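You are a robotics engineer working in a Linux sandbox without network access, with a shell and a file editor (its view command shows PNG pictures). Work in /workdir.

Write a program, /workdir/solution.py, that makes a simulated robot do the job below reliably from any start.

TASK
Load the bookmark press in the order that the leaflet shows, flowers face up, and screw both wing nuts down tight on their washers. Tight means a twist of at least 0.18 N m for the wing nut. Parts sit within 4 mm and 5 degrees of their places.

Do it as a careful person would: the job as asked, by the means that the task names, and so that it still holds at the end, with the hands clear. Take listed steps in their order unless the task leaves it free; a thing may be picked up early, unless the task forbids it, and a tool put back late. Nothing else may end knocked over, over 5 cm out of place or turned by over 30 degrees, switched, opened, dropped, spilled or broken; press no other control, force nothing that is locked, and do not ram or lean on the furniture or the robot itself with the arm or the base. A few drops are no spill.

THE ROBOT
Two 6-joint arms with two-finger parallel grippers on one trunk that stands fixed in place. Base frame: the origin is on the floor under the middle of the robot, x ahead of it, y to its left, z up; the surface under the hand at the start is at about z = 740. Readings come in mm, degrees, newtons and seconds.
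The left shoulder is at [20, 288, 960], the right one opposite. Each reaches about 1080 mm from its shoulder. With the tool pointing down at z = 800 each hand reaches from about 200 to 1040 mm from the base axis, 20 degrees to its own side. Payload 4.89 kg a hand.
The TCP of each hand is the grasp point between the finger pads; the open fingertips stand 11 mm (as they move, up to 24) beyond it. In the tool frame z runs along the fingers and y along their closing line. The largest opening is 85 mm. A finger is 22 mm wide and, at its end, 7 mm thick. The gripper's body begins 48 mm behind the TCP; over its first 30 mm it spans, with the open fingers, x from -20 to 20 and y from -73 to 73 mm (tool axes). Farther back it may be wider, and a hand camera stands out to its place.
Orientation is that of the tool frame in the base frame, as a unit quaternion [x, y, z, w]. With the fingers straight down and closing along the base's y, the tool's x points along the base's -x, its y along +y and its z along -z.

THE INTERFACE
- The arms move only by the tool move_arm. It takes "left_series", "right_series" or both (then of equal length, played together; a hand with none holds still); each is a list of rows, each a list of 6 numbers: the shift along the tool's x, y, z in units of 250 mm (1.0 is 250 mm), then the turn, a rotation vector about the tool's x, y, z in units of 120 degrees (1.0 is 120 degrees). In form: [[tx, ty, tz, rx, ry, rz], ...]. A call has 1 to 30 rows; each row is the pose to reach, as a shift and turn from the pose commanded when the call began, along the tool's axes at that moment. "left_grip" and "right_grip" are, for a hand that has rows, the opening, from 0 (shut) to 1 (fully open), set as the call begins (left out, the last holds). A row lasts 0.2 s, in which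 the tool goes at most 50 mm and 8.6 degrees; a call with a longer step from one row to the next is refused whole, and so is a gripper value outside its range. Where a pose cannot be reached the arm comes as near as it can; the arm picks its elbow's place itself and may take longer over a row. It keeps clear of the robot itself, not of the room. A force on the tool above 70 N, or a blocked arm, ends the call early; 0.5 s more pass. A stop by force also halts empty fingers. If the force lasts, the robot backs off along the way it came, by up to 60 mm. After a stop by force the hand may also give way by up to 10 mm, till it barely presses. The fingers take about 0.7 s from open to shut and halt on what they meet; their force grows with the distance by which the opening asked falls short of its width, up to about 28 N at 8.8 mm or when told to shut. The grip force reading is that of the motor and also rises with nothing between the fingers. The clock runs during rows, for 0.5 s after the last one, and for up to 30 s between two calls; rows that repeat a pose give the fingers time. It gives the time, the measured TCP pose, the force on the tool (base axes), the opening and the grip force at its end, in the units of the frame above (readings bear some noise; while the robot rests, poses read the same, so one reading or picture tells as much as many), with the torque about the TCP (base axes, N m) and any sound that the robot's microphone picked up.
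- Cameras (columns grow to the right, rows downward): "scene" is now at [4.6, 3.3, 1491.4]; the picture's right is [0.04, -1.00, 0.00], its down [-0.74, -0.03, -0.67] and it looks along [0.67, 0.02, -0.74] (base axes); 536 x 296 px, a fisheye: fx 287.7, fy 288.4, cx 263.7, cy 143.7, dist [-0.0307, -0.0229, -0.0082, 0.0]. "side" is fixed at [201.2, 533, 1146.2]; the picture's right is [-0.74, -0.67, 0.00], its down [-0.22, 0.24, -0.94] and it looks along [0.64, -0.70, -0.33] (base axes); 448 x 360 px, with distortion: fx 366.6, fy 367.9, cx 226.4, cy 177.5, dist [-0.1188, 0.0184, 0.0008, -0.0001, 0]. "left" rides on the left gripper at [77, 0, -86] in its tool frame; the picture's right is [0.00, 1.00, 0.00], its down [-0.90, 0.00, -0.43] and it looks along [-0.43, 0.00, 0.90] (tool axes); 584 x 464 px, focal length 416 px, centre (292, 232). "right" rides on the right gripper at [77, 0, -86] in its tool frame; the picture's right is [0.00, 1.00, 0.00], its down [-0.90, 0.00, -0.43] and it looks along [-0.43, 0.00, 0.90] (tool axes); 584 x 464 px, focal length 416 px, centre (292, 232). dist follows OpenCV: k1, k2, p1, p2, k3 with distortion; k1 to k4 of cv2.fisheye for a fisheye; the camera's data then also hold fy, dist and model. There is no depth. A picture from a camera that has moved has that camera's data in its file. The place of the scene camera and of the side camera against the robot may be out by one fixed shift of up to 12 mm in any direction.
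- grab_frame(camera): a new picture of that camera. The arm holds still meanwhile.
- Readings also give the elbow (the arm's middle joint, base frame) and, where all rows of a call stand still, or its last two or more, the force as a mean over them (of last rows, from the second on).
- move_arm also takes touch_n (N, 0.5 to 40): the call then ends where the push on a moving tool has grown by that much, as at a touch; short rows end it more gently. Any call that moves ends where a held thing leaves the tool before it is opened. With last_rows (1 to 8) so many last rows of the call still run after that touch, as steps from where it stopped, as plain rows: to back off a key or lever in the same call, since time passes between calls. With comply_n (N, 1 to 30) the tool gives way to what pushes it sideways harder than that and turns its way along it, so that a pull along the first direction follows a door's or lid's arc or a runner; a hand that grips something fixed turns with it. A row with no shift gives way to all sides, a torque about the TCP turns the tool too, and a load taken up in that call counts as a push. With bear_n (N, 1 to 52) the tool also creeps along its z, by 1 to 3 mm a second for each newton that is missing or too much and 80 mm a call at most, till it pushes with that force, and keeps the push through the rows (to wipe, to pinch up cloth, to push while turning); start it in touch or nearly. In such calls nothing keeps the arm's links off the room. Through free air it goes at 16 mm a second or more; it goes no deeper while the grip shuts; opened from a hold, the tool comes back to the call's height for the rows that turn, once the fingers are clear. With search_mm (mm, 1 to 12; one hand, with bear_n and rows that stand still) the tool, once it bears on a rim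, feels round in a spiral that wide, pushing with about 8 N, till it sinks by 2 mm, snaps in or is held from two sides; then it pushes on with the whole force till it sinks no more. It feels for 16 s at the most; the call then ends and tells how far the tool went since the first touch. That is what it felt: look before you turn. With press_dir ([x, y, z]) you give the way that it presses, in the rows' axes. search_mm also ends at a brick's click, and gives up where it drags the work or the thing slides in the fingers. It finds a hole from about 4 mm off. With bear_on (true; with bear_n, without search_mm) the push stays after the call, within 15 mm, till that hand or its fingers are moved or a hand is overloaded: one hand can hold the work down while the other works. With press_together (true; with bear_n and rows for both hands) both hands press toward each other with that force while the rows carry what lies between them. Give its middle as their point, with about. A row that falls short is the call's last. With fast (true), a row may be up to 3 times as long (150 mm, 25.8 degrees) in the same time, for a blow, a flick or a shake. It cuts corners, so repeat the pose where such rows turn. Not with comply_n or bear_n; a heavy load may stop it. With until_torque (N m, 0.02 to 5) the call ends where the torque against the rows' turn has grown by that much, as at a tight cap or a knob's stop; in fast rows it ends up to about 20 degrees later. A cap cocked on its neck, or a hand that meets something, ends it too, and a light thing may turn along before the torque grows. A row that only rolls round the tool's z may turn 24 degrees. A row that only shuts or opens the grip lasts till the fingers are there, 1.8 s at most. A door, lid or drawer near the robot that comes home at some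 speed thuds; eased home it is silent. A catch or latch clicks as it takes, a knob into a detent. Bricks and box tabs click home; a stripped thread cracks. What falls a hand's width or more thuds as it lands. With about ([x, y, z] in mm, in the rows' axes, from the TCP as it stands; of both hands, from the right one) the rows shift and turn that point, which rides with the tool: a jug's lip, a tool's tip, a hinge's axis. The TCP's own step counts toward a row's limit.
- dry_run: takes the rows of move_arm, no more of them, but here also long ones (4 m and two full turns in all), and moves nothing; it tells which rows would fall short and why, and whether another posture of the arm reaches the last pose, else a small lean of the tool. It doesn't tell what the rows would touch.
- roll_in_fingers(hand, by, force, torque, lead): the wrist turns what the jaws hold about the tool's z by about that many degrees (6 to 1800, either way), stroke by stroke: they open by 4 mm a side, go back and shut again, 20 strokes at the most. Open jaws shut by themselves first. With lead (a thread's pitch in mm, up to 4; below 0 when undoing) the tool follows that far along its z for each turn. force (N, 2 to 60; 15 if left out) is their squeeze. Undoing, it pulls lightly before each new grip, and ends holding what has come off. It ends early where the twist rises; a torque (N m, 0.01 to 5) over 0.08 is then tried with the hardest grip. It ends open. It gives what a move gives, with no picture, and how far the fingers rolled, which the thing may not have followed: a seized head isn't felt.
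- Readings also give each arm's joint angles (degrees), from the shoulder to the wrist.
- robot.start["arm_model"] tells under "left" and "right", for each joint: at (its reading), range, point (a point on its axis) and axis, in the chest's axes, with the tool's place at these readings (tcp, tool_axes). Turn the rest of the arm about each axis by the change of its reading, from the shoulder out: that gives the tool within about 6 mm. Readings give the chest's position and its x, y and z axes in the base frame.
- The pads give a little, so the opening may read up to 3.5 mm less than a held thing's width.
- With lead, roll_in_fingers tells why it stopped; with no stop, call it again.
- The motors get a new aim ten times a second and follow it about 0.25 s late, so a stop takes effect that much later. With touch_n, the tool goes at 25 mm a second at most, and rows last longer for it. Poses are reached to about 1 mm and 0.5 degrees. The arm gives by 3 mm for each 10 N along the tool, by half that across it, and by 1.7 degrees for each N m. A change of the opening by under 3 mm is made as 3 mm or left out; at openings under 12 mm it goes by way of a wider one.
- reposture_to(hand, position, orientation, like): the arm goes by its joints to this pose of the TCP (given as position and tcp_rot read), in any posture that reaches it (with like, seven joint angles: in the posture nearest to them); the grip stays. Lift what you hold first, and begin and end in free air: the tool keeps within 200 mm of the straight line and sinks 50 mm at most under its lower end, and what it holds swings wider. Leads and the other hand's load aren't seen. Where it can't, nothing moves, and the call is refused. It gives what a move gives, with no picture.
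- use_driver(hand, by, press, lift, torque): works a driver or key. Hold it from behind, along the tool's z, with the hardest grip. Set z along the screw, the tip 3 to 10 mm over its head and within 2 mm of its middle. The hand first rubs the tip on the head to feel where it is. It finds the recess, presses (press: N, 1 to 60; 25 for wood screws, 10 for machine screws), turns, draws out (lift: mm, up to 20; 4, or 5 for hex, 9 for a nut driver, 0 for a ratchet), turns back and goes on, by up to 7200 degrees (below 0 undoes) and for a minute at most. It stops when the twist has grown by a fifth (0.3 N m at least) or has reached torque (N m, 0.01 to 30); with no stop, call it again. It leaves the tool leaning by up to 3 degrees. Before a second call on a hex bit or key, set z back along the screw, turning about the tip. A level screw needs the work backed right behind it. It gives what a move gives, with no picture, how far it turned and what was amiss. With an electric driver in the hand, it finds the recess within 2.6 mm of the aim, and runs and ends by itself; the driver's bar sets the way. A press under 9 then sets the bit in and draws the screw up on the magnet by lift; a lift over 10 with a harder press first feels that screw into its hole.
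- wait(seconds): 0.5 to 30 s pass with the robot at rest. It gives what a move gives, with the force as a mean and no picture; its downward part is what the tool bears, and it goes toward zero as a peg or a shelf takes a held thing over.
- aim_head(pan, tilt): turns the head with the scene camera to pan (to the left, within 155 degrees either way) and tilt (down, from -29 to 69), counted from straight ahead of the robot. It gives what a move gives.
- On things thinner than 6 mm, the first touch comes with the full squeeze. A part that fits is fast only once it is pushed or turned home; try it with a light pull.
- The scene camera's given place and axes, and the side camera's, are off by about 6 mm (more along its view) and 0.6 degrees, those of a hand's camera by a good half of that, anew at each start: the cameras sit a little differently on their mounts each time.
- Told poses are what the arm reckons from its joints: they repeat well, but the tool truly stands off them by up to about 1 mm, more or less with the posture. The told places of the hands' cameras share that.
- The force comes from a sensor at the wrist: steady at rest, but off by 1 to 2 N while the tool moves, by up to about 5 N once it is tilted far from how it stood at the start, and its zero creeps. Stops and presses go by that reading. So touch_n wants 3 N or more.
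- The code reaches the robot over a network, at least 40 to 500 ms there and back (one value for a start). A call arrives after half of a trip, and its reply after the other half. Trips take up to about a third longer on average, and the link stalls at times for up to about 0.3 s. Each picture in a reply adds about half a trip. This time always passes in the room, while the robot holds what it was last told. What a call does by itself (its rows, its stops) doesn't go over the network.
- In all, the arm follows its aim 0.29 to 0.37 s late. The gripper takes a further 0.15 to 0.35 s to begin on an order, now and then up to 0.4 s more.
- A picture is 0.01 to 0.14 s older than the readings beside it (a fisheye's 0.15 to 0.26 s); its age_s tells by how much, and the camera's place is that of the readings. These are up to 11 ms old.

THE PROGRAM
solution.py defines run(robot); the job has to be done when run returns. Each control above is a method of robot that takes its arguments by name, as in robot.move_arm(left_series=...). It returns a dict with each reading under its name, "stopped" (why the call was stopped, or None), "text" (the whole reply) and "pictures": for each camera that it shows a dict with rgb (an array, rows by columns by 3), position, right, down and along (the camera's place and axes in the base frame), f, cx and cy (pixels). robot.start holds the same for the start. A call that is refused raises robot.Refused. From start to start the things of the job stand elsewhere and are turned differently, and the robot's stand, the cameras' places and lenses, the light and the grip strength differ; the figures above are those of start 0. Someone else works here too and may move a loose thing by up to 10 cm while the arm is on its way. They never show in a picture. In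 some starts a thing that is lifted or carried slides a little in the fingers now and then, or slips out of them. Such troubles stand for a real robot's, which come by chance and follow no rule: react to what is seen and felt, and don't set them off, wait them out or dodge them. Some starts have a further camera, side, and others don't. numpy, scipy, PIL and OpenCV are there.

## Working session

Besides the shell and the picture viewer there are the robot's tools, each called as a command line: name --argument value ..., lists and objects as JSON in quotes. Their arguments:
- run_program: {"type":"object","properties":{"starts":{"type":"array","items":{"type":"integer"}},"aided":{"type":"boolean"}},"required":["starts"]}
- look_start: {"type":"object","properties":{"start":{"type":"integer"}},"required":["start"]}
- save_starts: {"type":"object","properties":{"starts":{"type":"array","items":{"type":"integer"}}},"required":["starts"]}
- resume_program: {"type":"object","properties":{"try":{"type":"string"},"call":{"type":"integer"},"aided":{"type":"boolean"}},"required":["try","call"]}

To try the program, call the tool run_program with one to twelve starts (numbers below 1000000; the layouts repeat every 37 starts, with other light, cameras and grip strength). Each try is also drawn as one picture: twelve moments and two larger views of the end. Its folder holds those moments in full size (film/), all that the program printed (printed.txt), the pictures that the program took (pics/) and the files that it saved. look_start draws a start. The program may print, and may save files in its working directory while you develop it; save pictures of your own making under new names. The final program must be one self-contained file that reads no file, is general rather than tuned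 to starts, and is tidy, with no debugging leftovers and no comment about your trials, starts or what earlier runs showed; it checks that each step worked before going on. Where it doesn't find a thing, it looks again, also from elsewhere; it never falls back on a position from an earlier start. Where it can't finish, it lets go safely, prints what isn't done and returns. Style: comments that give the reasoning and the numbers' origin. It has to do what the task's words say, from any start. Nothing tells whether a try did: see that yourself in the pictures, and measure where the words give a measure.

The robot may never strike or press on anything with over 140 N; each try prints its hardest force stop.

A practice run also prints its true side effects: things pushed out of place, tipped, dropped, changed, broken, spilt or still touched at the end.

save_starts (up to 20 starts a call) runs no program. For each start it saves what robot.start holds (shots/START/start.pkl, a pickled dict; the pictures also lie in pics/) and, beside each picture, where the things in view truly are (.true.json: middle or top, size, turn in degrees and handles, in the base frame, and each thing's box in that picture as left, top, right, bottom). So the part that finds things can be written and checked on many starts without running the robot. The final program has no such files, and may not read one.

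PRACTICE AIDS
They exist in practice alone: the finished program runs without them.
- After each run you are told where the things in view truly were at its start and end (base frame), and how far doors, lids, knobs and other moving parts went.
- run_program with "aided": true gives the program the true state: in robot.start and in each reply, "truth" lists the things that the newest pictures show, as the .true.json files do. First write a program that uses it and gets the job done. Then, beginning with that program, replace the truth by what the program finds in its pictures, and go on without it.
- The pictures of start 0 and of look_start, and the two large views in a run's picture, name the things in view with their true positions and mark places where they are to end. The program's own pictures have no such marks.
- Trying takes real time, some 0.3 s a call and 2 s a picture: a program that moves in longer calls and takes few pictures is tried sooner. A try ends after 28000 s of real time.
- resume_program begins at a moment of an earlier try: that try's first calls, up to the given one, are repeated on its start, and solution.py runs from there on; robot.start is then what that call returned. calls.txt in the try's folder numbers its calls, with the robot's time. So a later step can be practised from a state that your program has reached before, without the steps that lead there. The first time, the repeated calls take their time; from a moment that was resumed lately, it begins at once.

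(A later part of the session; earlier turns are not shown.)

run_program --starts '[123,124,125,126,127,128,130,131,132,134,135,136]'

```text
start 123: the program ran to its end; ended at 1622 s after 765 calls; force stops 0; side effects: none; picture: runs/032_start123/film.png
truly, at the start (base frame, mm): press base middle [823.0, -89.0, 781.0], turned -83.0 degrees; white blotter middle [831.0, 148.0, 751.0], turned -87.0 degrees; cover card middle [916.0, 151.0, 751.0], turned -89.0 degrees; pink blotter middle [696.0, -312.0, 751.0], turned -90.0 degrees; cover card middle [781.0, -311.0, 751.0], turned -88.0 degrees; blue blotter middle [866.0, -310.0, 751.0], turned -88.0 degrees; cover card middle [951.0, -309.0, 751.0], turned -90.0 degrees; green blotter middle [661.0, 143.0, 751.0], turned -89.0 degrees; cover card middle [746.0, 146.0, 751.0], turned -87.0 degrees; top board middle [954.0, -58.0, 747.0], turned -94.0 degrees; thick washer middle [973.0, 68.0, 743.0], turned 30.0 degrees; thick washer middle [638.0, -120.0, 743.0], turned 90.0 degrees; wing nut middle [713.0, -71.0, 749.0], turned -24.0 degrees; wing nut middle [736.0, -142.0, 749.0], turned 0.0 degrees; batten rest middle [794.0, 147.0, 744.0], turned -88.0 degrees; batten rest middle [828.0, -311.0, 744.0], turned -89.0 degrees
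truly, at the end (base frame, mm): press base middle [763.0, -86.0, 781.0], turned -91.0 degrees; white blotter middle [763.0, -85.0, 758.0], turned -90.0 degrees; cover card middle [763.0, -85.0, 778.0], turned -90.0 degrees; pink blotter middle [763.0, -85.0, 766.0], turned -90.0 degrees; cover card middle [762.0, -85.0, 762.0], turned -90.0 degrees; blue blotter middle [763.0, -84.0, 774.0], turned -90.0 degrees; cover card middle [763.0, -85.0, 786.0], turned -90.0 degrees; green blotter middle [763.0, -85.0, 782.0], turned -90.0 degrees; cover card middle [763.0, -85.0, 770.0], turned -90.0 degrees; top board middle [763.0, -85.0, 795.0], turned -90.0 degrees; thick washer middle [764.0, -14.0, 804.0], turned 61.0 degrees; thick washer middle [762.0, -159.0, 804.0], turned 53.0 degrees; wing nut middle [763.0, -13.0, 817.0], turned 167.0 degrees; wing nut middle [762.0, -159.0, 817.0], turned 145.0 degrees; viola seed tin middle [758.0, -550.0, 748.0], turned -82.0 degrees; batten rest middle [794.0, 147.0, 744.0], turned -88.0 degrees
The leaflet's order: base, white, card, pink, card, blue, card, green, card, board
While trying to bring the press within both hands' reach: stopped in row 4 (right hand): the held thing left the tool; the commanded pose is now the measured one
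While trying to put on a washer: stopped in row 6 (left hand): the held thing left the tool; the commanded pose is now the measured one
While trying to put on a wing nut: stopped in row 3 (right hand): the held thing left the tool; the commanded pose is now the measured one
The job is done.
end board {1: ['washer', 'nut', 'tight'], -1: ['washer', 'nut', 'tight']}

start 124: the program ran to its end; ended at 1291 s after 596 calls; force stops 0; side effects: none; picture: runs/032_start124/film.png
truly, at the start (base frame, mm): press base middle [807.0, -122.0, 781.0], turned -66.0 degrees; white blotter middle [843.0, 105.0, 751.0], turned -89.0 degrees; cover card middle [928.0, 105.0, 751.0], turned -91.0 degrees; pink blotter middle [685.0, -404.0, 751.0], turned -85.0 degrees; cover card middle [770.0, -396.0, 751.0], turned -83.0 degrees; blue blotter middle [854.0, -388.0, 751.0], turned -83.0 degrees; cover card middle [939.0, -379.0, 751.0], turned -85.0 degrees; green blotter middle [673.0, 105.0, 751.0], turned -91.0 degrees; cover card middle [758.0, 105.0, 751.0], turned -89.0 degrees; top board middle [936.0, -133.0, 747.0], turned -81.0 degrees; thick washer middle [737.0, -264.0, 743.0], turned -53.0 degrees; thick washer middle [698.0, -130.0, 743.0], turned 156.0 degrees; wing nut middle [638.0, -152.0, 749.0], turned -45.0 degrees; wing nut middle [658.0, -86.0, 749.0], turned -171.0 degrees; batten rest middle [805.0, 105.0, 744.0], turned -90.0 degrees; viola seed tin middle [758.0, -600.0, 748.0], turned -82.0 degrees
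truly, at the end (base frame, mm): press base middle [781.0, -115.0, 781.0], turned -90.0 degrees; white blotter middle [781.0, -116.0, 758.0], turned -90.0 degrees; cover card middle [781.0, -116.0, 786.0], turned -91.0 degrees; pink blotter middle [781.0, -116.0, 766.0], turned -90.0 degrees; cover card middle [781.0, -116.0, 762.0], turned -90.0 degrees; blue blotter middle [781.0, -115.0, 774.0], turned -91.0 degrees; cover card middle [781.0, -116.0, 778.0], turned -91.0 degrees; green blotter middle [781.0, -116.0, 782.0], turned -91.0 degrees; cover card middle [781.0, -115.0, 770.0], turned -91.0 degrees; top board middle [781.0, -116.0, 795.0], turned -91.0 degrees; thick washer middle [780.0, -189.0, 804.0], turned -55.0 degrees; thick washer middle [781.0, -42.0, 804.0], turned 115.0 degrees; wing nut middle [781.0, -188.0, 817.0], turned 180.0 degrees; wing nut middle [781.0, -42.0, 817.0], turned -63.0 degrees; viola seed tin middle [758.0, -600.0, 748.0], turned -82.0 degrees; batten rest middle [805.0, 105.0, 744.0], turned -90.0 degrees
The leaflet's order: base, white, card, pink, card, blue, card, green, card, board
The job is done.
end board {1: ['washer', 'nut', 'tight'], -1: ['washer', 'nut', 'tight']}

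start 125: the program ran to its end; ended at 1196 s after 583 calls; force stops 0; side effects: none; picture: runs/032_start125/film.png
truly, at the start (base frame, mm): press base middle [786.0, -87.0, 781.0], turned -44.0 degrees; white blotter middle [829.0, 114.0, 751.0], turned -86.0 degrees; cover card middle [914.0, 119.0, 751.0], turned -88.0 degrees; pink blotter middle [659.0, -386.0, 751.0], turned -93.0 degrees; cover card middle [744.0, -389.0, 751.0], turned -91.0 degrees; blue blotter middle [829.0, -391.0, 751.0], turned -91.0 degrees; cover card middle [914.0, -393.0, 751.0], turned -93.0 degrees; green blotter middle [660.0, 104.0, 751.0], turned -88.0 degrees; cover card middle [744.0, 109.0, 751.0], turned -86.0 degrees; top board middle [911.0, -201.0, 747.0], turned -89.0 degrees; thick washer middle [652.0, -134.0, 743.0], turned 19.0 degrees; thick washer middle [679.0, -263.0, 743.0], turned 121.0 degrees; wing nut middle [661.0, -18.0, 749.0], turned 164.0 degrees; wing nut middle [719.0, -205.0, 749.0], turned 147.0 degrees; batten rest middle [792.0, 112.0, 744.0], turned -87.0 degrees; viola seed tin middle [758.0, -600.0, 748.0], turned -82.0 degrees
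truly, at the end (base frame, mm): press base middle [793.0, -92.0, 781.0], turned -91.0 degrees; white blotter middle [794.0, -92.0, 758.0], turned -90.0 degrees; cover card middle [793.0, -92.0, 786.0], turned -90.0 degrees; pink blotter middle [794.0, -92.0, 766.0], turned -90.0 degrees; cover card middle [793.0, -92.0, 762.0], turned -90.0 degrees; blue blotter middle [793.0, -91.0, 774.0], turned -90.0 degrees; cover card middle [793.0, -92.0, 778.0], turned -90.0 degrees; green blotter middle [793.0, -92.0, 782.0], turned -90.0 degrees; cover card middle [793.0, -92.0, 770.0], turned -90.0 degrees; top board middle [793.0, -92.0, 794.0], turned -90.0 degrees; thick washer middle [794.0, -19.0, 804.0], turned -27.0 degrees; thick washer middle [793.0, -165.0, 804.0], turned 125.0 degrees; wing nut middle [794.0, -19.0, 817.0], turned -68.0 degrees; wing nut middle [793.0, -165.0, 817.0], turned -17.0 degrees; viola seed tin middle [758.0, -600.0, 748.0], turned -82.0 degrees; batten rest middle [791.0, -390.0, 744.0], turned -92.0 degrees
The leaflet's order: base, white, card, pink, card, blue, card, green, card, board
The job is done.
end board {1: ['washer', 'nut', 'tight'], -1: ['washer', 'nut', 'tight']}

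start 126: the program ran to its end; ended at 1267 s after 619 calls; force stops 0; side effects: none; picture: runs/032_start126/film.png
truly, at the start (base frame, mm): press base middle [852.0, -150.0, 781.0], turned -90.0 degrees; white blotter middle [857.0, 122.0, 751.0], turned -90.0 degrees; cover card middle [942.0, 121.0, 751.0], turned -92.0 degrees; pink blotter middle [678.0, -356.0, 751.0], turned -100.0 degrees; cover card middle [762.0, -370.0, 751.0], turned -98.0 degrees; blue blotter middle [846.0, -383.0, 751.0], turned -98.0 degrees; cover card middle [930.0, -397.0, 751.0], turned -100.0 degrees; green blotter middle [687.0, 124.0, 751.0], turned -92.0 degrees; cover card middle [772.0, 123.0, 751.0], turned -90.0 degrees; top board middle [977.0, -101.0, 747.0], turned -96.0 degrees; thick washer middle [772.0, -23.0, 743.0], turned 119.0 degrees; thick washer middle [689.0, -142.0, 743.0], turned -108.0 degrees; wing nut middle [726.0, -233.0, 749.0], turned 15.0 degrees; wing nut middle [733.0, -155.0, 749.0], turned 100.0 degrees; batten rest middle [819.0, 122.0, 744.0], turned -91.0 degrees; viola seed tin middle [758.0, -600.0, 748.0], turned -82.0 degrees
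truly, at the end (base frame, mm): press base middle [734.0, -86.0, 781.0], turned -70.0 degrees; white blotter middle [735.0, -86.0, 758.0], turned -69.0 degrees; cover card middle [734.0, -86.0, 786.0], turned -69.0 degrees; pink blotter middle [733.0, -85.0, 766.0], turned -69.0 degrees; cover card middle [733.0, -85.0, 762.0], turned -70.0 degrees; blue blotter middle [733.0, -85.0, 774.0], turned -69.0 degrees; cover card middle [734.0, -85.0, 778.0], turned -69.0 degrees; green blotter middle [733.0, -85.0, 782.0], turned -69.0 degrees; cover card middle [733.0, -85.0, 770.0], turned -69.0 degrees; top board middle [734.0, -85.0, 795.0], turned -69.0 degrees; thick washer middle [708.0, -17.0, 804.0], turned 120.0 degrees; thick washer middle [759.0, -154.0, 805.0], turned -114.0 degrees; wing nut middle [708.0, -17.0, 817.0], turned 170.0 degrees; wing nut middle [759.0, -154.0, 817.0], turned 18.0 degrees; viola seed tin middle [758.0, -600.0, 748.0], turned -82.0 degrees; batten rest middle [809.0, -377.0, 744.0], turned -99.0 degrees
The leaflet's order: base, white, card, pink, card, blue, card, green, card, board
The job is done.
end board {1: ['washer', 'nut', 'tight'], -1: ['washer', 'nut', 'tight']}

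start 127: the program ran to its end; ended at 1308 s after 605 calls; force stops 0; side effects: none; picture: runs/032_start127/film.png
truly, at the start (base frame, mm): press base middle [789.0, -100.0, 781.0], turned -88.0 degrees; white blotter middle [842.0, 134.0, 751.0], turned -99.0 degrees; cover card middle [926.0, 119.0, 751.0], turned -101.0 degrees; pink blotter middle [665.0, -352.0, 751.0], turned -88.0 degrees; cover card middle [750.0, -347.0, 751.0], turned -86.0 degrees; blue blotter middle [835.0, -343.0, 751.0], turned -86.0 degrees; cover card middle [920.0, -339.0, 751.0], turned -88.0 degrees; green blotter middle [675.0, 163.0, 751.0], turned -101.0 degrees; cover card middle [758.0, 149.0, 751.0], turned -99.0 degrees; top board middle [902.0, -86.0, 747.0], turned -94.0 degrees; thick washer middle [680.0, -79.0, 743.0], turned -84.0 degrees; thick washer middle [977.0, -114.0, 743.0], turned 172.0 degrees; wing nut middle [678.0, -26.0, 749.0], turned -132.0 degrees; wing nut middle [720.0, -226.0, 749.0], turned -166.0 degrees; viola seed tin middle [758.0, -550.0, 748.0], turned -82.0 degrees; batten rest middle [797.0, -345.0, 744.0], turned -87.0 degrees
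truly, at the end (base frame, mm): press base middle [790.0, -99.0, 781.0], turned -88.0 degrees; white blotter middle [790.0, -100.0, 758.0], turned -88.0 degrees; cover card middle [790.0, -100.0, 786.0], turned -88.0 degrees; pink blotter middle [790.0, -100.0, 766.0], turned -88.0 degrees; cover card middle [790.0, -100.0, 762.0], turned -88.0 degrees; blue blotter middle [790.0, -100.0, 774.0], turned -88.0 degrees; cover card middle [790.0, -99.0, 778.0], turned -88.0 degrees; green blotter middle [790.0, -100.0, 782.0], turned -88.0 degrees; cover card middle [790.0, -100.0, 770.0], turned -88.0 degrees; top board middle [790.0, -99.0, 794.0], turned -88.0 degrees; thick washer middle [792.0, -172.0, 804.0], turned -99.0 degrees; thick washer middle [787.0, -27.0, 804.0], turned -180.0 degrees; wing nut middle [788.0, -26.0, 817.0], turned -70.0 degrees; wing nut middle [792.0, -172.0, 817.0], turned -7.0 degrees; viola seed tin middle [758.0, -550.0, 748.0], turned -82.0 degrees; green mailer left inner wall middle [748.0, -669.0, 741.0], turned to 0.0 degrees (shut 90.0, open 0.0)
truly, parts that move: green mailer left inner wall turns from 90 (shut) to 0 (open) degrees: 0 at the start, 0 to 0 on the way, 0 at the end
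The leaflet's order: base, white, card, pink, card, blue, card, green, card, board
The job is done.
end board {1: ['washer', 'nut', 'tight'], -1: ['washer', 'nut', 'tight']}

start 128: the program ran to its end; ended at 1407 s after 639 calls; force stops 0; side effects: none; picture: runs/032_start128/film.png
truly, at the start (base frame, mm): press base middle [840.0, -115.0, 781.0], turned -93.0 degrees; white blotter middle [878.0, 145.0, 751.0], turned -96.0 degrees; cover card middle [962.0, 135.0, 751.0], turned -98.0 degrees; pink blotter middle [724.0, -392.0, 751.0], turned -76.0 degrees; cover card middle [806.0, -370.0, 751.0], turned -74.0 degrees; blue blotter middle [888.0, -348.0, 751.0], turned -74.0 degrees; cover card middle [970.0, -325.0, 751.0], turned -76.0 degrees; green blotter middle [709.0, 166.0, 751.0], turned -98.0 degrees; cover card middle [793.0, 156.0, 751.0], turned -96.0 degrees; top board middle [964.0, -102.0, 747.0], turned -91.0 degrees; thick washer middle [722.0, -59.0, 743.0], turned -118.0 degrees; thick washer middle [685.0, -201.0, 743.0], turned 82.0 degrees; wing nut middle [793.0, 13.0, 749.0], turned 163.0 degrees; wing nut middle [741.0, -197.0, 749.0], turned 21.0 degrees; batten rest middle [841.0, 150.0, 744.0], turned -97.0 degrees; batten rest middle [852.0, -357.0, 744.0], turned -75.0 degrees
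truly, at the end (base frame, mm): press base middle [787.0, -57.0, 781.0], turned -91.0 degrees; white blotter middle [786.0, -58.0, 758.0], turned -90.0 degrees; cover card middle [788.0, -57.0, 786.0], turned -90.0 degrees; pink blotter middle [788.0, -57.0, 766.0], turned -90.0 degrees; cover card middle [788.0, -57.0, 762.0], turned -90.0 degrees; blue blotter middle [788.0, -57.0, 774.0], turned -90.0 degrees; cover card middle [788.0, -56.0, 778.0], turned -90.0 degrees; green blotter middle [788.0, -56.0, 782.0], turned -90.0 degrees; cover card middle [788.0, -57.0, 770.0], turned -90.0 degrees; top board middle [788.0, -57.0, 795.0], turned -90.0 degrees; thick washer middle [788.0, 17.0, 804.0], turned -124.0 degrees; thick washer middle [787.0, -131.0, 804.0], turned 40.0 degrees; wing nut middle [788.0, 16.0, 817.0], turned -47.0 degrees; wing nut middle [787.0, -130.0, 817.0], turned -174.0 degrees; viola seed tin middle [808.0, -550.0, 748.0], turned -82.0 degrees; batten rest middle [841.0, 150.0, 744.0], turned -97.0 degrees
truly, parts that move: green mailer left inner wall turns from 90 (shut) to 0 (open) degrees: 0 at the start, 0 to 0 on the way, 0 at the end
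The leaflet's order: base, white, card, pink, card, blue, card, green, card, board
While trying to put on layer 6 (card): stopped in row 9 (right hand): the held thing left the tool; the commanded pose is now the measured one
The job is done.
end board {1: ['washer', 'nut', 'tight'], -1: ['washer', 'nut', 'tight']}

start 130: the program ran to its end; ended at 1344 s after 595 calls; force stops 0; side effects: none; picture: runs/032_start130/film.png
truly, at the start (base frame, mm): press base middle [769.0, -83.0, 781.0], turned -3.0 degrees; white blotter middle [888.0, 86.0, 751.0], turned -94.0 degrees; cover card middle [973.0, 78.0, 751.0], turned -96.0 degrees; pink blotter middle [669.0, -376.0, 751.0], turned -88.0 degrees; cover card middle [754.0, -373.0, 751.0], turned -86.0 degrees; blue blotter middle [839.0, -369.0, 751.0], turned -86.0 degrees; cover card middle [924.0, -365.0, 751.0], turned -88.0 degrees; green blotter middle [719.0, 102.0, 751.0], turned -96.0 degrees; cover card middle [803.0, 94.0, 751.0], turned -94.0 degrees; top board middle [937.0, -155.0, 747.0], turned -91.0 degrees; thick washer middle [638.0, 4.0, 743.0], turned -21.0 degrees; thick washer middle [731.0, -163.0, 743.0], turned 7.0 degrees; wing nut middle [764.0, -219.0, 749.0], turned -14.0 degrees; wing nut middle [635.0, -177.0, 749.0], turned -146.0 degrees; batten rest middle [802.0, -370.0, 744.0], turned -87.0 degrees; viola seed tin middle [758.0, -600.0, 748.0], turned -82.0 degrees
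truly, at the end (base frame, mm): press base middle [781.0, -109.0, 781.0], turned -81.0 degrees; white blotter middle [781.0, -110.0, 758.0], turned -80.0 degrees; cover card middle [781.0, -109.0, 786.0], turned -80.0 degrees; pink blotter middle [781.0, -109.0, 766.0], turned -80.0 degrees; cover card middle [780.0, -109.0, 762.0], turned -80.0 degrees; blue blotter middle [781.0, -109.0, 774.0], turned -80.0 degrees; cover card middle [781.0, -109.0, 778.0], turned -80.0 degrees; green blotter middle [781.0, -110.0, 782.0], turned -80.0 degrees; cover card middle [781.0, -109.0, 770.0], turned -80.0 degrees; top board middle [781.0, -109.0, 795.0], turned -80.0 degrees; thick washer middle [794.0, -181.0, 804.0], turned -24.0 degrees; thick washer middle [769.0, -38.0, 804.0], turned -37.0 degrees; wing nut middle [769.0, -37.0, 817.0], turned 147.0 degrees; wing nut middle [793.0, -181.0, 817.0], turned -10.0 degrees; viola seed tin middle [758.0, -600.0, 748.0], turned -82.0 degrees; batten rest middle [802.0, -370.0, 744.0], turned -87.0 degrees
The leaflet's order: base, white, card, pink, card, blue, card, green, card, board
While trying to bring the press within both hands' reach: the nut has been moved
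The job is done.
end board {1: ['washer', 'nut', 'tight'], -1: ['washer', 'nut', 'tight']}

start 131: the program ran to its end; ended at 1382 s after 658 calls; force stops 0; side effects: none; picture: runs/032_start131/film.png
truly, at the start (base frame, mm): press base middle [833.0, -123.0, 781.0], turned -101.0 degrees; white blotter middle [869.0, 116.0, 751.0], turned -88.0 degrees; cover card middle [954.0, 118.0, 751.0], turned -90.0 degrees; pink blotter middle [714.0, -398.0, 751.0], turned -93.0 degrees; cover card middle [799.0, -402.0, 751.0], turned -91.0 degrees; blue blotter middle [883.0, -406.0, 751.0], turned -91.0 degrees; cover card middle [968.0, -409.0, 751.0], turned -93.0 degrees; green blotter middle [699.0, 112.0, 751.0], turned -90.0 degrees; cover card middle [784.0, 114.0, 751.0], turned -88.0 degrees; top board middle [938.0, -210.0, 747.0], turned -95.0 degrees; thick washer middle [759.0, -26.0, 743.0], turned 149.0 degrees; thick washer middle [699.0, -206.0, 743.0], turned -170.0 degrees; wing nut middle [727.0, -84.0, 749.0], turned 23.0 degrees; wing nut middle [641.0, -37.0, 749.0], turned -151.0 degrees; viola seed tin middle [758.0, -600.0, 748.0], turned -82.0 degrees; batten rest middle [846.0, -404.0, 744.0], turned -92.0 degrees
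truly, at the end (base frame, mm): press base middle [757.0, -147.0, 781.0], turned -91.0 degrees; white blotter middle [758.0, -146.0, 758.0], turned -91.0 degrees; cover card middle [757.0, -147.0, 786.0], turned -91.0 degrees; pink blotter middle [758.0, -146.0, 766.0], turned -91.0 degrees; cover card middle [758.0, -146.0, 762.0], turned -91.0 degrees; blue blotter middle [757.0, -147.0, 774.0], turned -91.0 degrees; cover card middle [757.0, -146.0, 778.0], turned -91.0 degrees; green blotter middle [757.0, -147.0, 782.0], turned -90.0 degrees; cover card middle [757.0, -146.0, 770.0], turned -90.0 degrees; top board middle [757.0, -147.0, 794.0], turned -90.0 degrees; thick washer middle [758.0, -73.0, 804.0], turned 135.0 degrees; thick washer middle [757.0, -219.0, 804.0], turned -168.0 degrees; wing nut middle [756.0, -220.0, 817.0], turned 128.0 degrees; wing nut middle [759.0, -74.0, 817.0], turned -75.0 degrees; viola seed tin middle [758.0, -600.0, 748.0], turned -82.0 degrees; green mailer left inner wall middle [748.0, -719.0, 741.0], turned to 0.0 degrees (shut 90.0, open 0.0)
truly, parts that move: green mailer left inner wall turns from 90 (shut) to 0 (open) degrees: 0 at the start, 0 to 0 on the way, 0 at the end
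The leaflet's order: base, white, card, pink, card, blue, card, green, card, board
While trying to put on layer 6 (card): stopped in row 5 (right hand): the held thing left the tool; the commanded pose is now the measured one
The job is done.
end board {1: ['washer', 'nut', 'tight'], -1: ['washer', 'nut', 'tight']}

start 132: the program ran to its end; ended at 1455 s after 623 calls; force stops 0; side effects: none; picture: runs/032_start132/film.png
truly, at the start (base frame, mm): press base middle [840.0, -94.0, 781.0], turned -86.0 degrees; white blotter middle [843.0, 152.0, 751.0], turned -88.0 degrees; cover card middle [928.0, 153.0, 751.0], turned -90.0 degrees; pink blotter middle [664.0, -296.0, 751.0], turned -96.0 degrees; cover card middle [749.0, -304.0, 751.0], turned -94.0 degrees; blue blotter middle [834.0, -312.0, 751.0], turned -94.0 degrees; cover card middle [918.0, -320.0, 751.0], turned -96.0 degrees; green blotter middle [673.0, 149.0, 751.0], turned -90.0 degrees; cover card middle [758.0, 150.0, 751.0], turned -88.0 degrees; top board middle [921.0, -73.0, 747.0], turned -86.0 degrees; thick washer middle [667.0, -106.0, 743.0], turned 149.0 degrees; thick washer middle [805.0, 26.0, 743.0], turned 151.0 degrees; wing nut middle [761.0, -55.0, 749.0], turned -112.0 degrees; wing nut middle [937.0, -189.0, 749.0], turned -11.0 degrees; batten rest middle [796.0, -309.0, 744.0], turned -95.0 degrees; batten rest middle [805.0, 151.0, 744.0], turned -89.0 degrees
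truly, at the end (base frame, mm): press base middle [769.0, -91.0, 781.0], turned -91.0 degrees; white blotter middle [768.0, -91.0, 758.0], turned -91.0 degrees; cover card middle [769.0, -92.0, 786.0], turned -90.0 degrees; pink blotter middle [768.0, -91.0, 766.0], turned -90.0 degrees; cover card middle [768.0, -92.0, 762.0], turned -90.0 degrees; blue blotter middle [769.0, -91.0, 774.0], turned -90.0 degrees; cover card middle [769.0, -91.0, 778.0], turned -90.0 degrees; green blotter middle [769.0, -92.0, 782.0], turned -90.0 degrees; cover card middle [769.0, -91.0, 770.0], turned -90.0 degrees; top board middle [769.0, -91.0, 795.0], turned -90.0 degrees; thick washer middle [768.0, -164.0, 805.0], turned 88.0 degrees; thick washer middle [769.0, -19.0, 805.0], turned 153.0 degrees; wing nut middle [768.0, -164.0, 817.0], turned 36.0 degrees; wing nut middle [769.0, -18.0, 817.0], turned -150.0 degrees; viola seed tin middle [758.0, -550.0, 748.0], turned -82.0 degrees; batten rest middle [805.0, 151.0, 744.0], turned -89.0 degrees
truly, parts that move: green mailer left inner wall turns from 90 (shut) to 0 (open) degrees: 0 at the start, 0 to 0 on the way, 0 at the end
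The leaflet's order: base, white, card, pink, card, blue, card, green, card, board
While trying to bring the press within both hands' reach: the nut has been moved
The job is done.
end board {1: ['washer', 'nut', 'tight'], -1: ['washer', 'nut', 'tight']}

start 134: the program ran to its end; ended at 2018 s after 858 calls; force stops 0; side effects: none; picture: runs/032_start134/film.png
truly, at the start (base frame, mm): press base middle [835.0, -114.0, 781.0], turned -109.0 degrees; white blotter middle [839.0, 117.0, 751.0], turned -90.0 degrees; cover card middle [924.0, 116.0, 751.0], turned -92.0 degrees; pink blotter middle [658.0, -372.0, 751.0], turned -97.0 degrees; cover card middle [743.0, -381.0, 751.0], turned -95.0 degrees; blue blotter middle [827.0, -389.0, 751.0], turned -95.0 degrees; cover card middle [912.0, -398.0, 751.0], turned -97.0 degrees; green blotter middle [669.0, 119.0, 751.0], turned -92.0 degrees; cover card middle [754.0, 118.0, 751.0], turned -90.0 degrees; top board middle [948.0, -95.0, 747.0], turned -91.0 degrees; thick washer middle [852.0, -237.0, 743.0], turned -174.0 degrees; thick washer middle [930.0, -244.0, 743.0], turned -17.0 degrees; wing nut middle [745.0, -143.0, 749.0], turned -158.0 degrees; wing nut middle [722.0, -71.0, 749.0], turned -116.0 degrees; batten rest middle [790.0, -385.0, 744.0], turned -96.0 degrees; batten rest middle [801.0, 117.0, 744.0], turned -91.0 degrees
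truly, at the end (base frame, mm): press base middle [661.0, -109.0, 781.0], turned -91.0 degrees; white blotter middle [661.0, -109.0, 758.0], turned -90.0 degrees; cover card middle [661.0, -109.0, 786.0], turned -91.0 degrees; pink blotter middle [661.0, -108.0, 766.0], turned -91.0 degrees; cover card middle [661.0, -109.0, 762.0], turned -90.0 degrees; blue blotter middle [662.0, -109.0, 774.0], turned -91.0 degrees; cover card middle [662.0, -109.0, 778.0], turned -91.0 degrees; green blotter middle [662.0, -109.0, 782.0], turned -90.0 degrees; cover card middle [662.0, -108.0, 770.0], turned -91.0 degrees; top board middle [662.0, -108.0, 795.0], turned -91.0 degrees; thick washer middle [661.0, -181.0, 804.0], turned 135.0 degrees; thick washer middle [662.0, -36.0, 804.0], turned -12.0 degrees; wing nut middle [660.0, -182.0, 817.0], turned -12.0 degrees; wing nut middle [662.0, -36.0, 817.0], turned -41.0 degrees; viola seed tin middle [758.0, -600.0, 748.0], turned -82.0 degrees; batten rest middle [790.0, -385.0, 744.0], turned -96.0 degrees
The leaflet's order: base, white, card, pink, card, blue, card, green, card, board
While trying to put on layer 8 (card): stopped in row 7 (left hand): the held thing left the tool; the commanded pose is now the measured one
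While trying to put on layer 8 (card): stopped in row 2 (left hand): the held thing left the tool; the commanded pose is now the measured one
While trying to put on layer 8 (card): stopped in row 10 (left hand): the held thing left the tool; the commanded pose is now the measured one
While trying to put on layer 9 (board): the board has been moved
While trying to put on layer 9 (board): the board has been moved
The job is done.
end board {1: ['washer', 'nut', 'tight'], -1: ['washer', 'nut', 'tight']}

start 135: the program ran to its end; ended at 1350 s after 652 calls; force stops 0; side effects: none; picture: runs/032_start135/film.png
truly, at the start (base frame, mm): press base middle [825.0, -66.0, 781.0], turned -92.0 degrees; white blotter middle [843.0, 155.0, 751.0], turned -89.0 degrees; cover card middle [928.0, 155.0, 751.0], turned -91.0 degrees; pink blotter middle [690.0, -346.0, 751.0], turned -89.0 degrees; cover card middle [774.0, -344.0, 751.0], turned -87.0 degrees; blue blotter middle [859.0, -342.0, 751.0], turned -87.0 degrees; cover card middle [944.0, -339.0, 751.0], turned -89.0 degrees; green blotter middle [673.0, 155.0, 751.0], turned -91.0 degrees; cover card middle [758.0, 155.0, 751.0], turned -89.0 degrees; top board middle [950.0, -124.0, 747.0], turned -97.0 degrees; thick washer middle [766.0, 27.0, 743.0], turned -111.0 degrees; thick washer middle [698.0, -184.0, 743.0], turned 1.0 degrees; wing nut middle [707.0, -2.0, 749.0], turned 163.0 degrees; wing nut middle [726.0, -141.0, 749.0], turned 173.0 degrees; batten rest middle [805.0, 155.0, 744.0], turned -90.0 degrees; viola seed tin middle [758.0, -550.0, 748.0], turned -82.0 degrees
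truly, at the end (base frame, mm): press base middle [794.0, -86.0, 781.0], turned -101.0 degrees; white blotter middle [794.0, -86.0, 758.0], turned -101.0 degrees; cover card middle [794.0, -86.0, 786.0], turned -100.0 degrees; pink blotter middle [794.0, -85.0, 766.0], turned -101.0 degrees; cover card middle [795.0, -85.0, 762.0], turned -101.0 degrees; blue blotter middle [794.0, -85.0, 774.0], turned -100.0 degrees; cover card middle [794.0, -86.0, 778.0], turned -100.0 degrees; green blotter middle [794.0, -86.0, 782.0], turned -100.0 degrees; cover card middle [794.0, -86.0, 770.0], turned -100.0 degrees; top board middle [794.0, -86.0, 795.0], turned -100.0 degrees; thick washer middle [808.0, -15.0, 804.0], turned -132.0 degrees; thick washer middle [780.0, -157.0, 804.0], turned -122.0 degrees; wing nut middle [808.0, -15.0, 817.0], turned -37.0 degrees; wing nut middle [780.0, -158.0, 817.0], turned -15.0 degrees; viola seed tin middle [758.0, -550.0, 748.0], turned -82.0 degrees; batten rest middle [806.0, 155.0, 744.0], turned -90.0 degrees
The leaflet's order: base, white, card, pink, card, blue, card, green, card, board
While trying to put on layer 5 (blue): stopped in row 3 (right hand): the held thing left the tool; the commanded pose is now the measured one
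While trying to look over the table: the fallen blue wasn't gripped
The job is done.
end board {1: ['washer', 'nut', 'tight'], -1: ['washer', 'nut', 'tight']}

start 136: the program ran to its end; ended at 1725 s after 772 calls; force stops 1, the hardest at 70 N; side effects: none; picture: runs/032_start136/film.png
truly, at the start (base frame, mm): press base middle [838.0, -199.0, 781.0], turned -93.0 degrees; white blotter middle [843.0, 55.0, 751.0], turned -89.0 degrees; cover card middle [928.0, 55.0, 751.0], turned -91.0 degrees; pink blotter middle [677.0, -432.0, 751.0], turned -96.0 degrees; cover card middle [761.0, -440.0, 751.0], turned -94.0 degrees; blue blotter middle [846.0, -448.0, 751.0], turned -94.0 degrees; cover card middle [931.0, -456.0, 751.0], turned -96.0 degrees; green blotter middle [673.0, 55.0, 751.0], turned -91.0 degrees; cover card middle [758.0, 55.0, 751.0], turned -89.0 degrees; top board middle [922.0, -189.0, 747.0], turned -94.0 degrees; thick washer middle [718.0, -167.0, 743.0], turned 69.0 degrees; thick washer middle [734.0, -211.0, 743.0], turned 152.0 degrees; wing nut middle [731.0, -294.0, 749.0], turned -150.0 degrees; wing nut middle [647.0, -184.0, 749.0], turned -118.0 degrees; batten rest middle [805.0, 55.0, 744.0], turned -90.0 degrees
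truly, at the end (base frame, mm): press base middle [661.0, -163.0, 781.0], turned -91.0 degrees; white blotter middle [662.0, -163.0, 758.0], turned -91.0 degrees; cover card middle [661.0, -164.0, 786.0], turned -91.0 degrees; pink blotter middle [662.0, -164.0, 766.0], turned -91.0 degrees; cover card middle [662.0, -163.0, 762.0], turned -91.0 degrees; blue blotter middle [661.0, -163.0, 774.0], turned -91.0 degrees; cover card middle [661.0, -164.0, 778.0], turned -91.0 degrees; green blotter middle [661.0, -164.0, 782.0], turned -91.0 degrees; cover card middle [661.0, -163.0, 770.0], turned -91.0 degrees; top board middle [661.0, -163.0, 795.0], turned -91.0 degrees; thick washer middle [661.0, -237.0, 804.0], turned 77.0 degrees; thick washer middle [662.0, -90.0, 804.0], turned 95.0 degrees; wing nut middle [660.0, -236.0, 817.0], turned -8.0 degrees; wing nut middle [663.0, -90.0, 817.0], turned -35.0 degrees; viola seed tin middle [758.0, -650.0, 748.0], turned -82.0 degrees; batten rest middle [809.0, -444.0, 744.0], turned -95.0 degrees
The leaflet's order: base, white, card, pink, card, blue, card, green, card, board
While trying to put on layer 4 (card): the card doesn't sit in the fingers as it should
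While trying to put on layer 7 (green): stopped in row 7 (left hand): the force on the tool passed its limit at 70 N (the readings are from after the stop); the commanded pose is now the measured one
While trying to put on a washer: the washer has been moved
The job is done.
end board {1: ['washer', 'nut', 'tight'], -1: ['washer', 'nut', 'tight']}
```

```bash
cd /workdir; n=$(grep -n "passed its limit" runs/032_start136/log.txt | cut -d: -f1); sed -n "$((n-45)),$((n+16))p" runs/032_start136/log.txt | cut -c1-240
```

```text
#312 grip<release<load_layer move_arm {'right_series': '6 rows to [0.0, 0.0, 0.0, 0.0, 0.0, 0.0]', 'right_grip': 0.8}
   t=642.5 p=[ 660.2 -163.5  797.6   90.6    0.2    0.1] F=[0.0, -1.0, 0.9] T=[0.17, -0.01, 0.01] gap=68.0 
#313 release<load_layer move_arm {'right_series': '4 rows to [-0.0, -0.1, -24.0, 0.0, 0.0, 0.0]'}
   t=644.2 p=[ 660.2 -163.7  821.3   90.6    0.2    0.1] F=[-0.4, -1.7, 0.0] T=[0.24, -0.05, 0.0] gap=68.0 
   >> STEP 313 put on layer 7 (green)
#314 travel<park<use move_arm {'right_series': '16 rows to [325.0, 122.5, -199.6, -0.1, 0.3, 90.5]'}
   t=648.5 p=[ 539.1 -489.8 1020.2   -0.1   -0.1    0. ] F=[0.3, -1.3, 0.9] T=[0.22, 0.04, 0.0] gap=68.0 
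#315 travel<look_at_press<load_layer move_arm {'left_series': '15 rows to [-122.2, -400.6, 148.9, 0.1, 0.0, 89.8]', 'left_grip': 1.0}
   t=652.5 p=[ 662.3 -170.9  870.9  -89.6   -0.2   -0.1] F=[-0.1, 0.5, -0.1] T=[-0.04, -0.02, 0.02] gap=84.7 
#316 look_at_press<load_layer grab_frame {'camera': 'left'}
   >> view 66
   >> refit card 1.5 [-0.19 -0.28  0.68  0.    0.    0.29] [1. 1.] [1. 1.]
   >> top card (0.6758026804378687, ('card', False))
   >> stud [ 0.43 -0.42] [1.  0.9] 1.12
   >> stud [-0.49 -0.42] [0.29 0.45] 1.03
   >> far [-0.51  0.56  0.    0.    0.    0.  ] [1.   1.   0.55]
#317 travel<look_at<load_layer move_arm {'left_series': '10 rows to [241.6, 11.9, -7.2, -0.1, 0.0, 1.2]', 'left_grip': 1.0}
   t=656.2 p=[673.1  71.1 878.4 -90.6   0.    0.2] F=[0.7, -0.3, 0.0] T=[0.03, 0.09, 0.02] gap=84.7 
#318 look_at<load_layer grab_frame {'camera': 'left'}
   >> view 67
#319 travel<pick<load_layer move_arm {'left_series': '8 rows to [-15.9, 0.0, 86.4, -0.0, -0.0, 0.1]', 'left_grip': 0.78}
   t=659.5 p=[673.   55.  792.  -91.1   0.    0.2] F=[0.8, -0.2, 0.6] T=[0.06, 0.09, 0.03] gap=66.1 
#320 pick<load_layer grab_frame {'camera': 'left'}
   >> view 68
   >> refit green 1.5 [ 0.46 -0.1   0.    0.    0.    0.  ] [1. 1. 1. 0. 1. 1.] [1. 1. 1. 1. 1.]
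#321 feel<pick<load_layer move_arm {'left_series': '9 rows to [0.0, -0.1, 24.1, -0.0, -0.0, -0.0]', 'touch_n': 3.5}
   t=662.9 p=[672.9  55.  767.8 -91.1   0.    0.2] F=[0.1, -0.3, 0.4] T=[0.06, 0.04, 0.04] gap=66.1 
#322 settle<pick<load_layer move_arm {'left_series': '4 rows to [0.0, -0.0, 0.0, -0.0, -0.0, -0.0]'}
   t=664.7 p=[673.   55.  767.8 -91.1   0.    0.2] F=[0.1, -0.3, 0.3] T=[0.05, 0.05, 0.03] gap=66.1 
#323 grip<pick<load_layer move_arm {'left_series': '6 rows to [0.0, 0.0, 0.0, 0.0, 0.0, 0.0]', 'left_grip': 0.0}
   t=667.3 p=[673.   55.1 767.9 -90.8  -0.   -0.2] F=[0.0, 0.0, 0.7] T=[0.04, -0.02, 0.01] gap=54.0 
   >> pick left green [672.73  55.13 749.2    0.     0.   -90.98] miss [ 0.27 -0.03  0.2   0.17 -0.   -0.16] gap 54.0
#324 reach<carry<thread_slab move_arm {'left_series': '3 rows to [-0.0, 0.0, -32.4, 0.0, 0.0, 0.0]'}
   t=669.1 p=[673.   55.2 799.7 -90.8  -0.   -0.2] F=[0.4, 0.2, -0.5] T=[-0.02, 0.02, 0.0] gap=54.0 
#325 reach<carry<thread_slab move_arm {'left_series': '2 rows to [-0.0, -0.0, -5.1, 0.0, 0.0, 0.0]'}
   t=670.6 p=[672.7  55.3 805.3 -90.8  -0.   -0.2] F=[0.2, -0.3, -1.0] T=[0.06, 0.02, 0.01] gap=54.0 
#326 reach<carry<thread_slab move_arm {'left_series': '2 rows to [-14.3, -6.6, 0.0, -0.0, -0.0, -0.6]'}
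   t=672.0 p=[666.2  40.7 805.1 -90.3  -0.   -0.2] F=[1.2, 1.1, -0.1] T=[-0.12, 0.19, 0.02] gap=54.0 
#327 reach<carry<thread_slab move_arm {'left_series': '2 rows to [0.1, -0.1, -5.0, -0.0, 0.0, 0.0]'}
   t=673.4 p=[666.1  40.9 810.4 -90.3  -0.   -0.2] F=[0.7, 0.0, -0.4] T=[0.04, 0.1, 0.0] gap=54.0 
#328 reach<carry<thread_slab move_arm {'left_series': '2 rows to [-14.1, -6.8, 0.1, -0.0, -0.1, -0.6]'}
   t=674.9 p=[659.2  26.9 810.3 -89.8   0.   -0.2] F=[0.8, 0.9, 0.1] T=[-0.11, 0.15, -0.01] gap=54.0 
#329 thread_slab<load_layer move_arm {'left_series': '3 rows to [-0.1, 0.0, -44.6, 0.0, 0.0, 0.0]'}
   t=676.5 p=[659.2  26.9 855.  -89.8   0.   -0.2] F=[0.2, 0.4, -0.8] T=[-0.04, 0.03, 0.01] gap=54.0 
#330 travel<thread_slab<load_layer move_arm {'left_series': '7 rows to [-191.0, 0.1, 10.5, -0.0, 0.0, -0.0]'}
   t=678.6 p=[ 660.7 -154.8  847.3  -89.9    0.2    0. ] F=[-3.1, 1.9, 11.7] T=[-0.02, 0.23, -0.11] gap=40.7 NOTE ['stops so far: 1, the hardest at 70 N', 'stopped in row 7 (left hand): the force on the tool passed its limit at 70 N (the re
   >> STEP 330 look over the table
#331 grip<let_go<survey move_arm {'left_series': '6 rows to [0.0, 0.0, 0.0, 0.0, 0.0, 0.0]', 'left_grip': 0.0}
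   t=680.2 p=[ 660.6 -154.2  849.   -89.9    0.2    0. ] F=[0.9, 0.4, 1.4] T=[0.02, 0.03, 0.01] gap=0.0 NOTE ['stops so far: 1, the hardest at 70 N', 'stopped in row 2 (left hand): the held thing left the tool; the commanded pose is now the
#332 grip<let_go<survey move_arm {'left_series': '6 rows to [0.0, 0.0, 0.0, 0.0, 0.0, 0.0]', 'left_grip': 0.16}
   t=682.6 p=[ 660.5 -154.2  849.4  -89.9    0.2    0. ] F=[0.1, 0.4, 1.4] T=[-0.07, 0.03, 0.01] gap=14.1 NOTE ['stops so far: 1, the hardest at 70 N']
#333 let_go<survey move_arm {'left_series': '4 rows to [-0.0, 0.1, -21.9, 0.0, 0.0, 0.0]'}
   t=684.4 p=[ 660.3 -154.4  870.9  -89.9    0.2    0. ] F=[0.6, 0.3, -0.7] T=[-0.02, 0.1, 0.0] gap=14.1 NOTE ['stops so far: 1, the hardest at 70 N']
#334 travel<retrieve<survey move_arm {'left_series': '6 rows to [45.1, 0.5, -88.0, 0.2, -0.0, 0.1]', 'left_grip': 1.0}
   t=686.6 p=[ 661.1 -109.   958.4  -89.9   -0.2   -0.1] F=[0.7, 0.0, 0.2] T=[0.0, 0.1, -0.01] gap=85.1 NOTE ['stops so far: 1, the hardest at 70 N']
#335 retrieve<survey grab_frame {'camera': 'left'}
   >> view 69
#336 travel<retrieve<survey move_arm {'left_series': '14 rows to [-37.2, -44.4, -0.1, -0.1, -0.0, -80.0]', 'left_grip': 1.0}
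   t=691.1 p=[ 616.7 -146.7  958.5  -10.     0.1   -0.1] F=[0.8, 0.4, 0.0] T=[-0.02, 0.11, 0.02] gap=85.1 NOTE ['stops so far: 1, the hardest at 70 N']
#337 retrieve<survey grab_frame {'camera': 'left'}
   >> view 70
#338 travel<retrieve<survey move_arm {'left_series': '14 rows to [-37.0, -44.2, -0.1, -0.0, 0.0, -80.0]', 'left_grip': 1.0}
```

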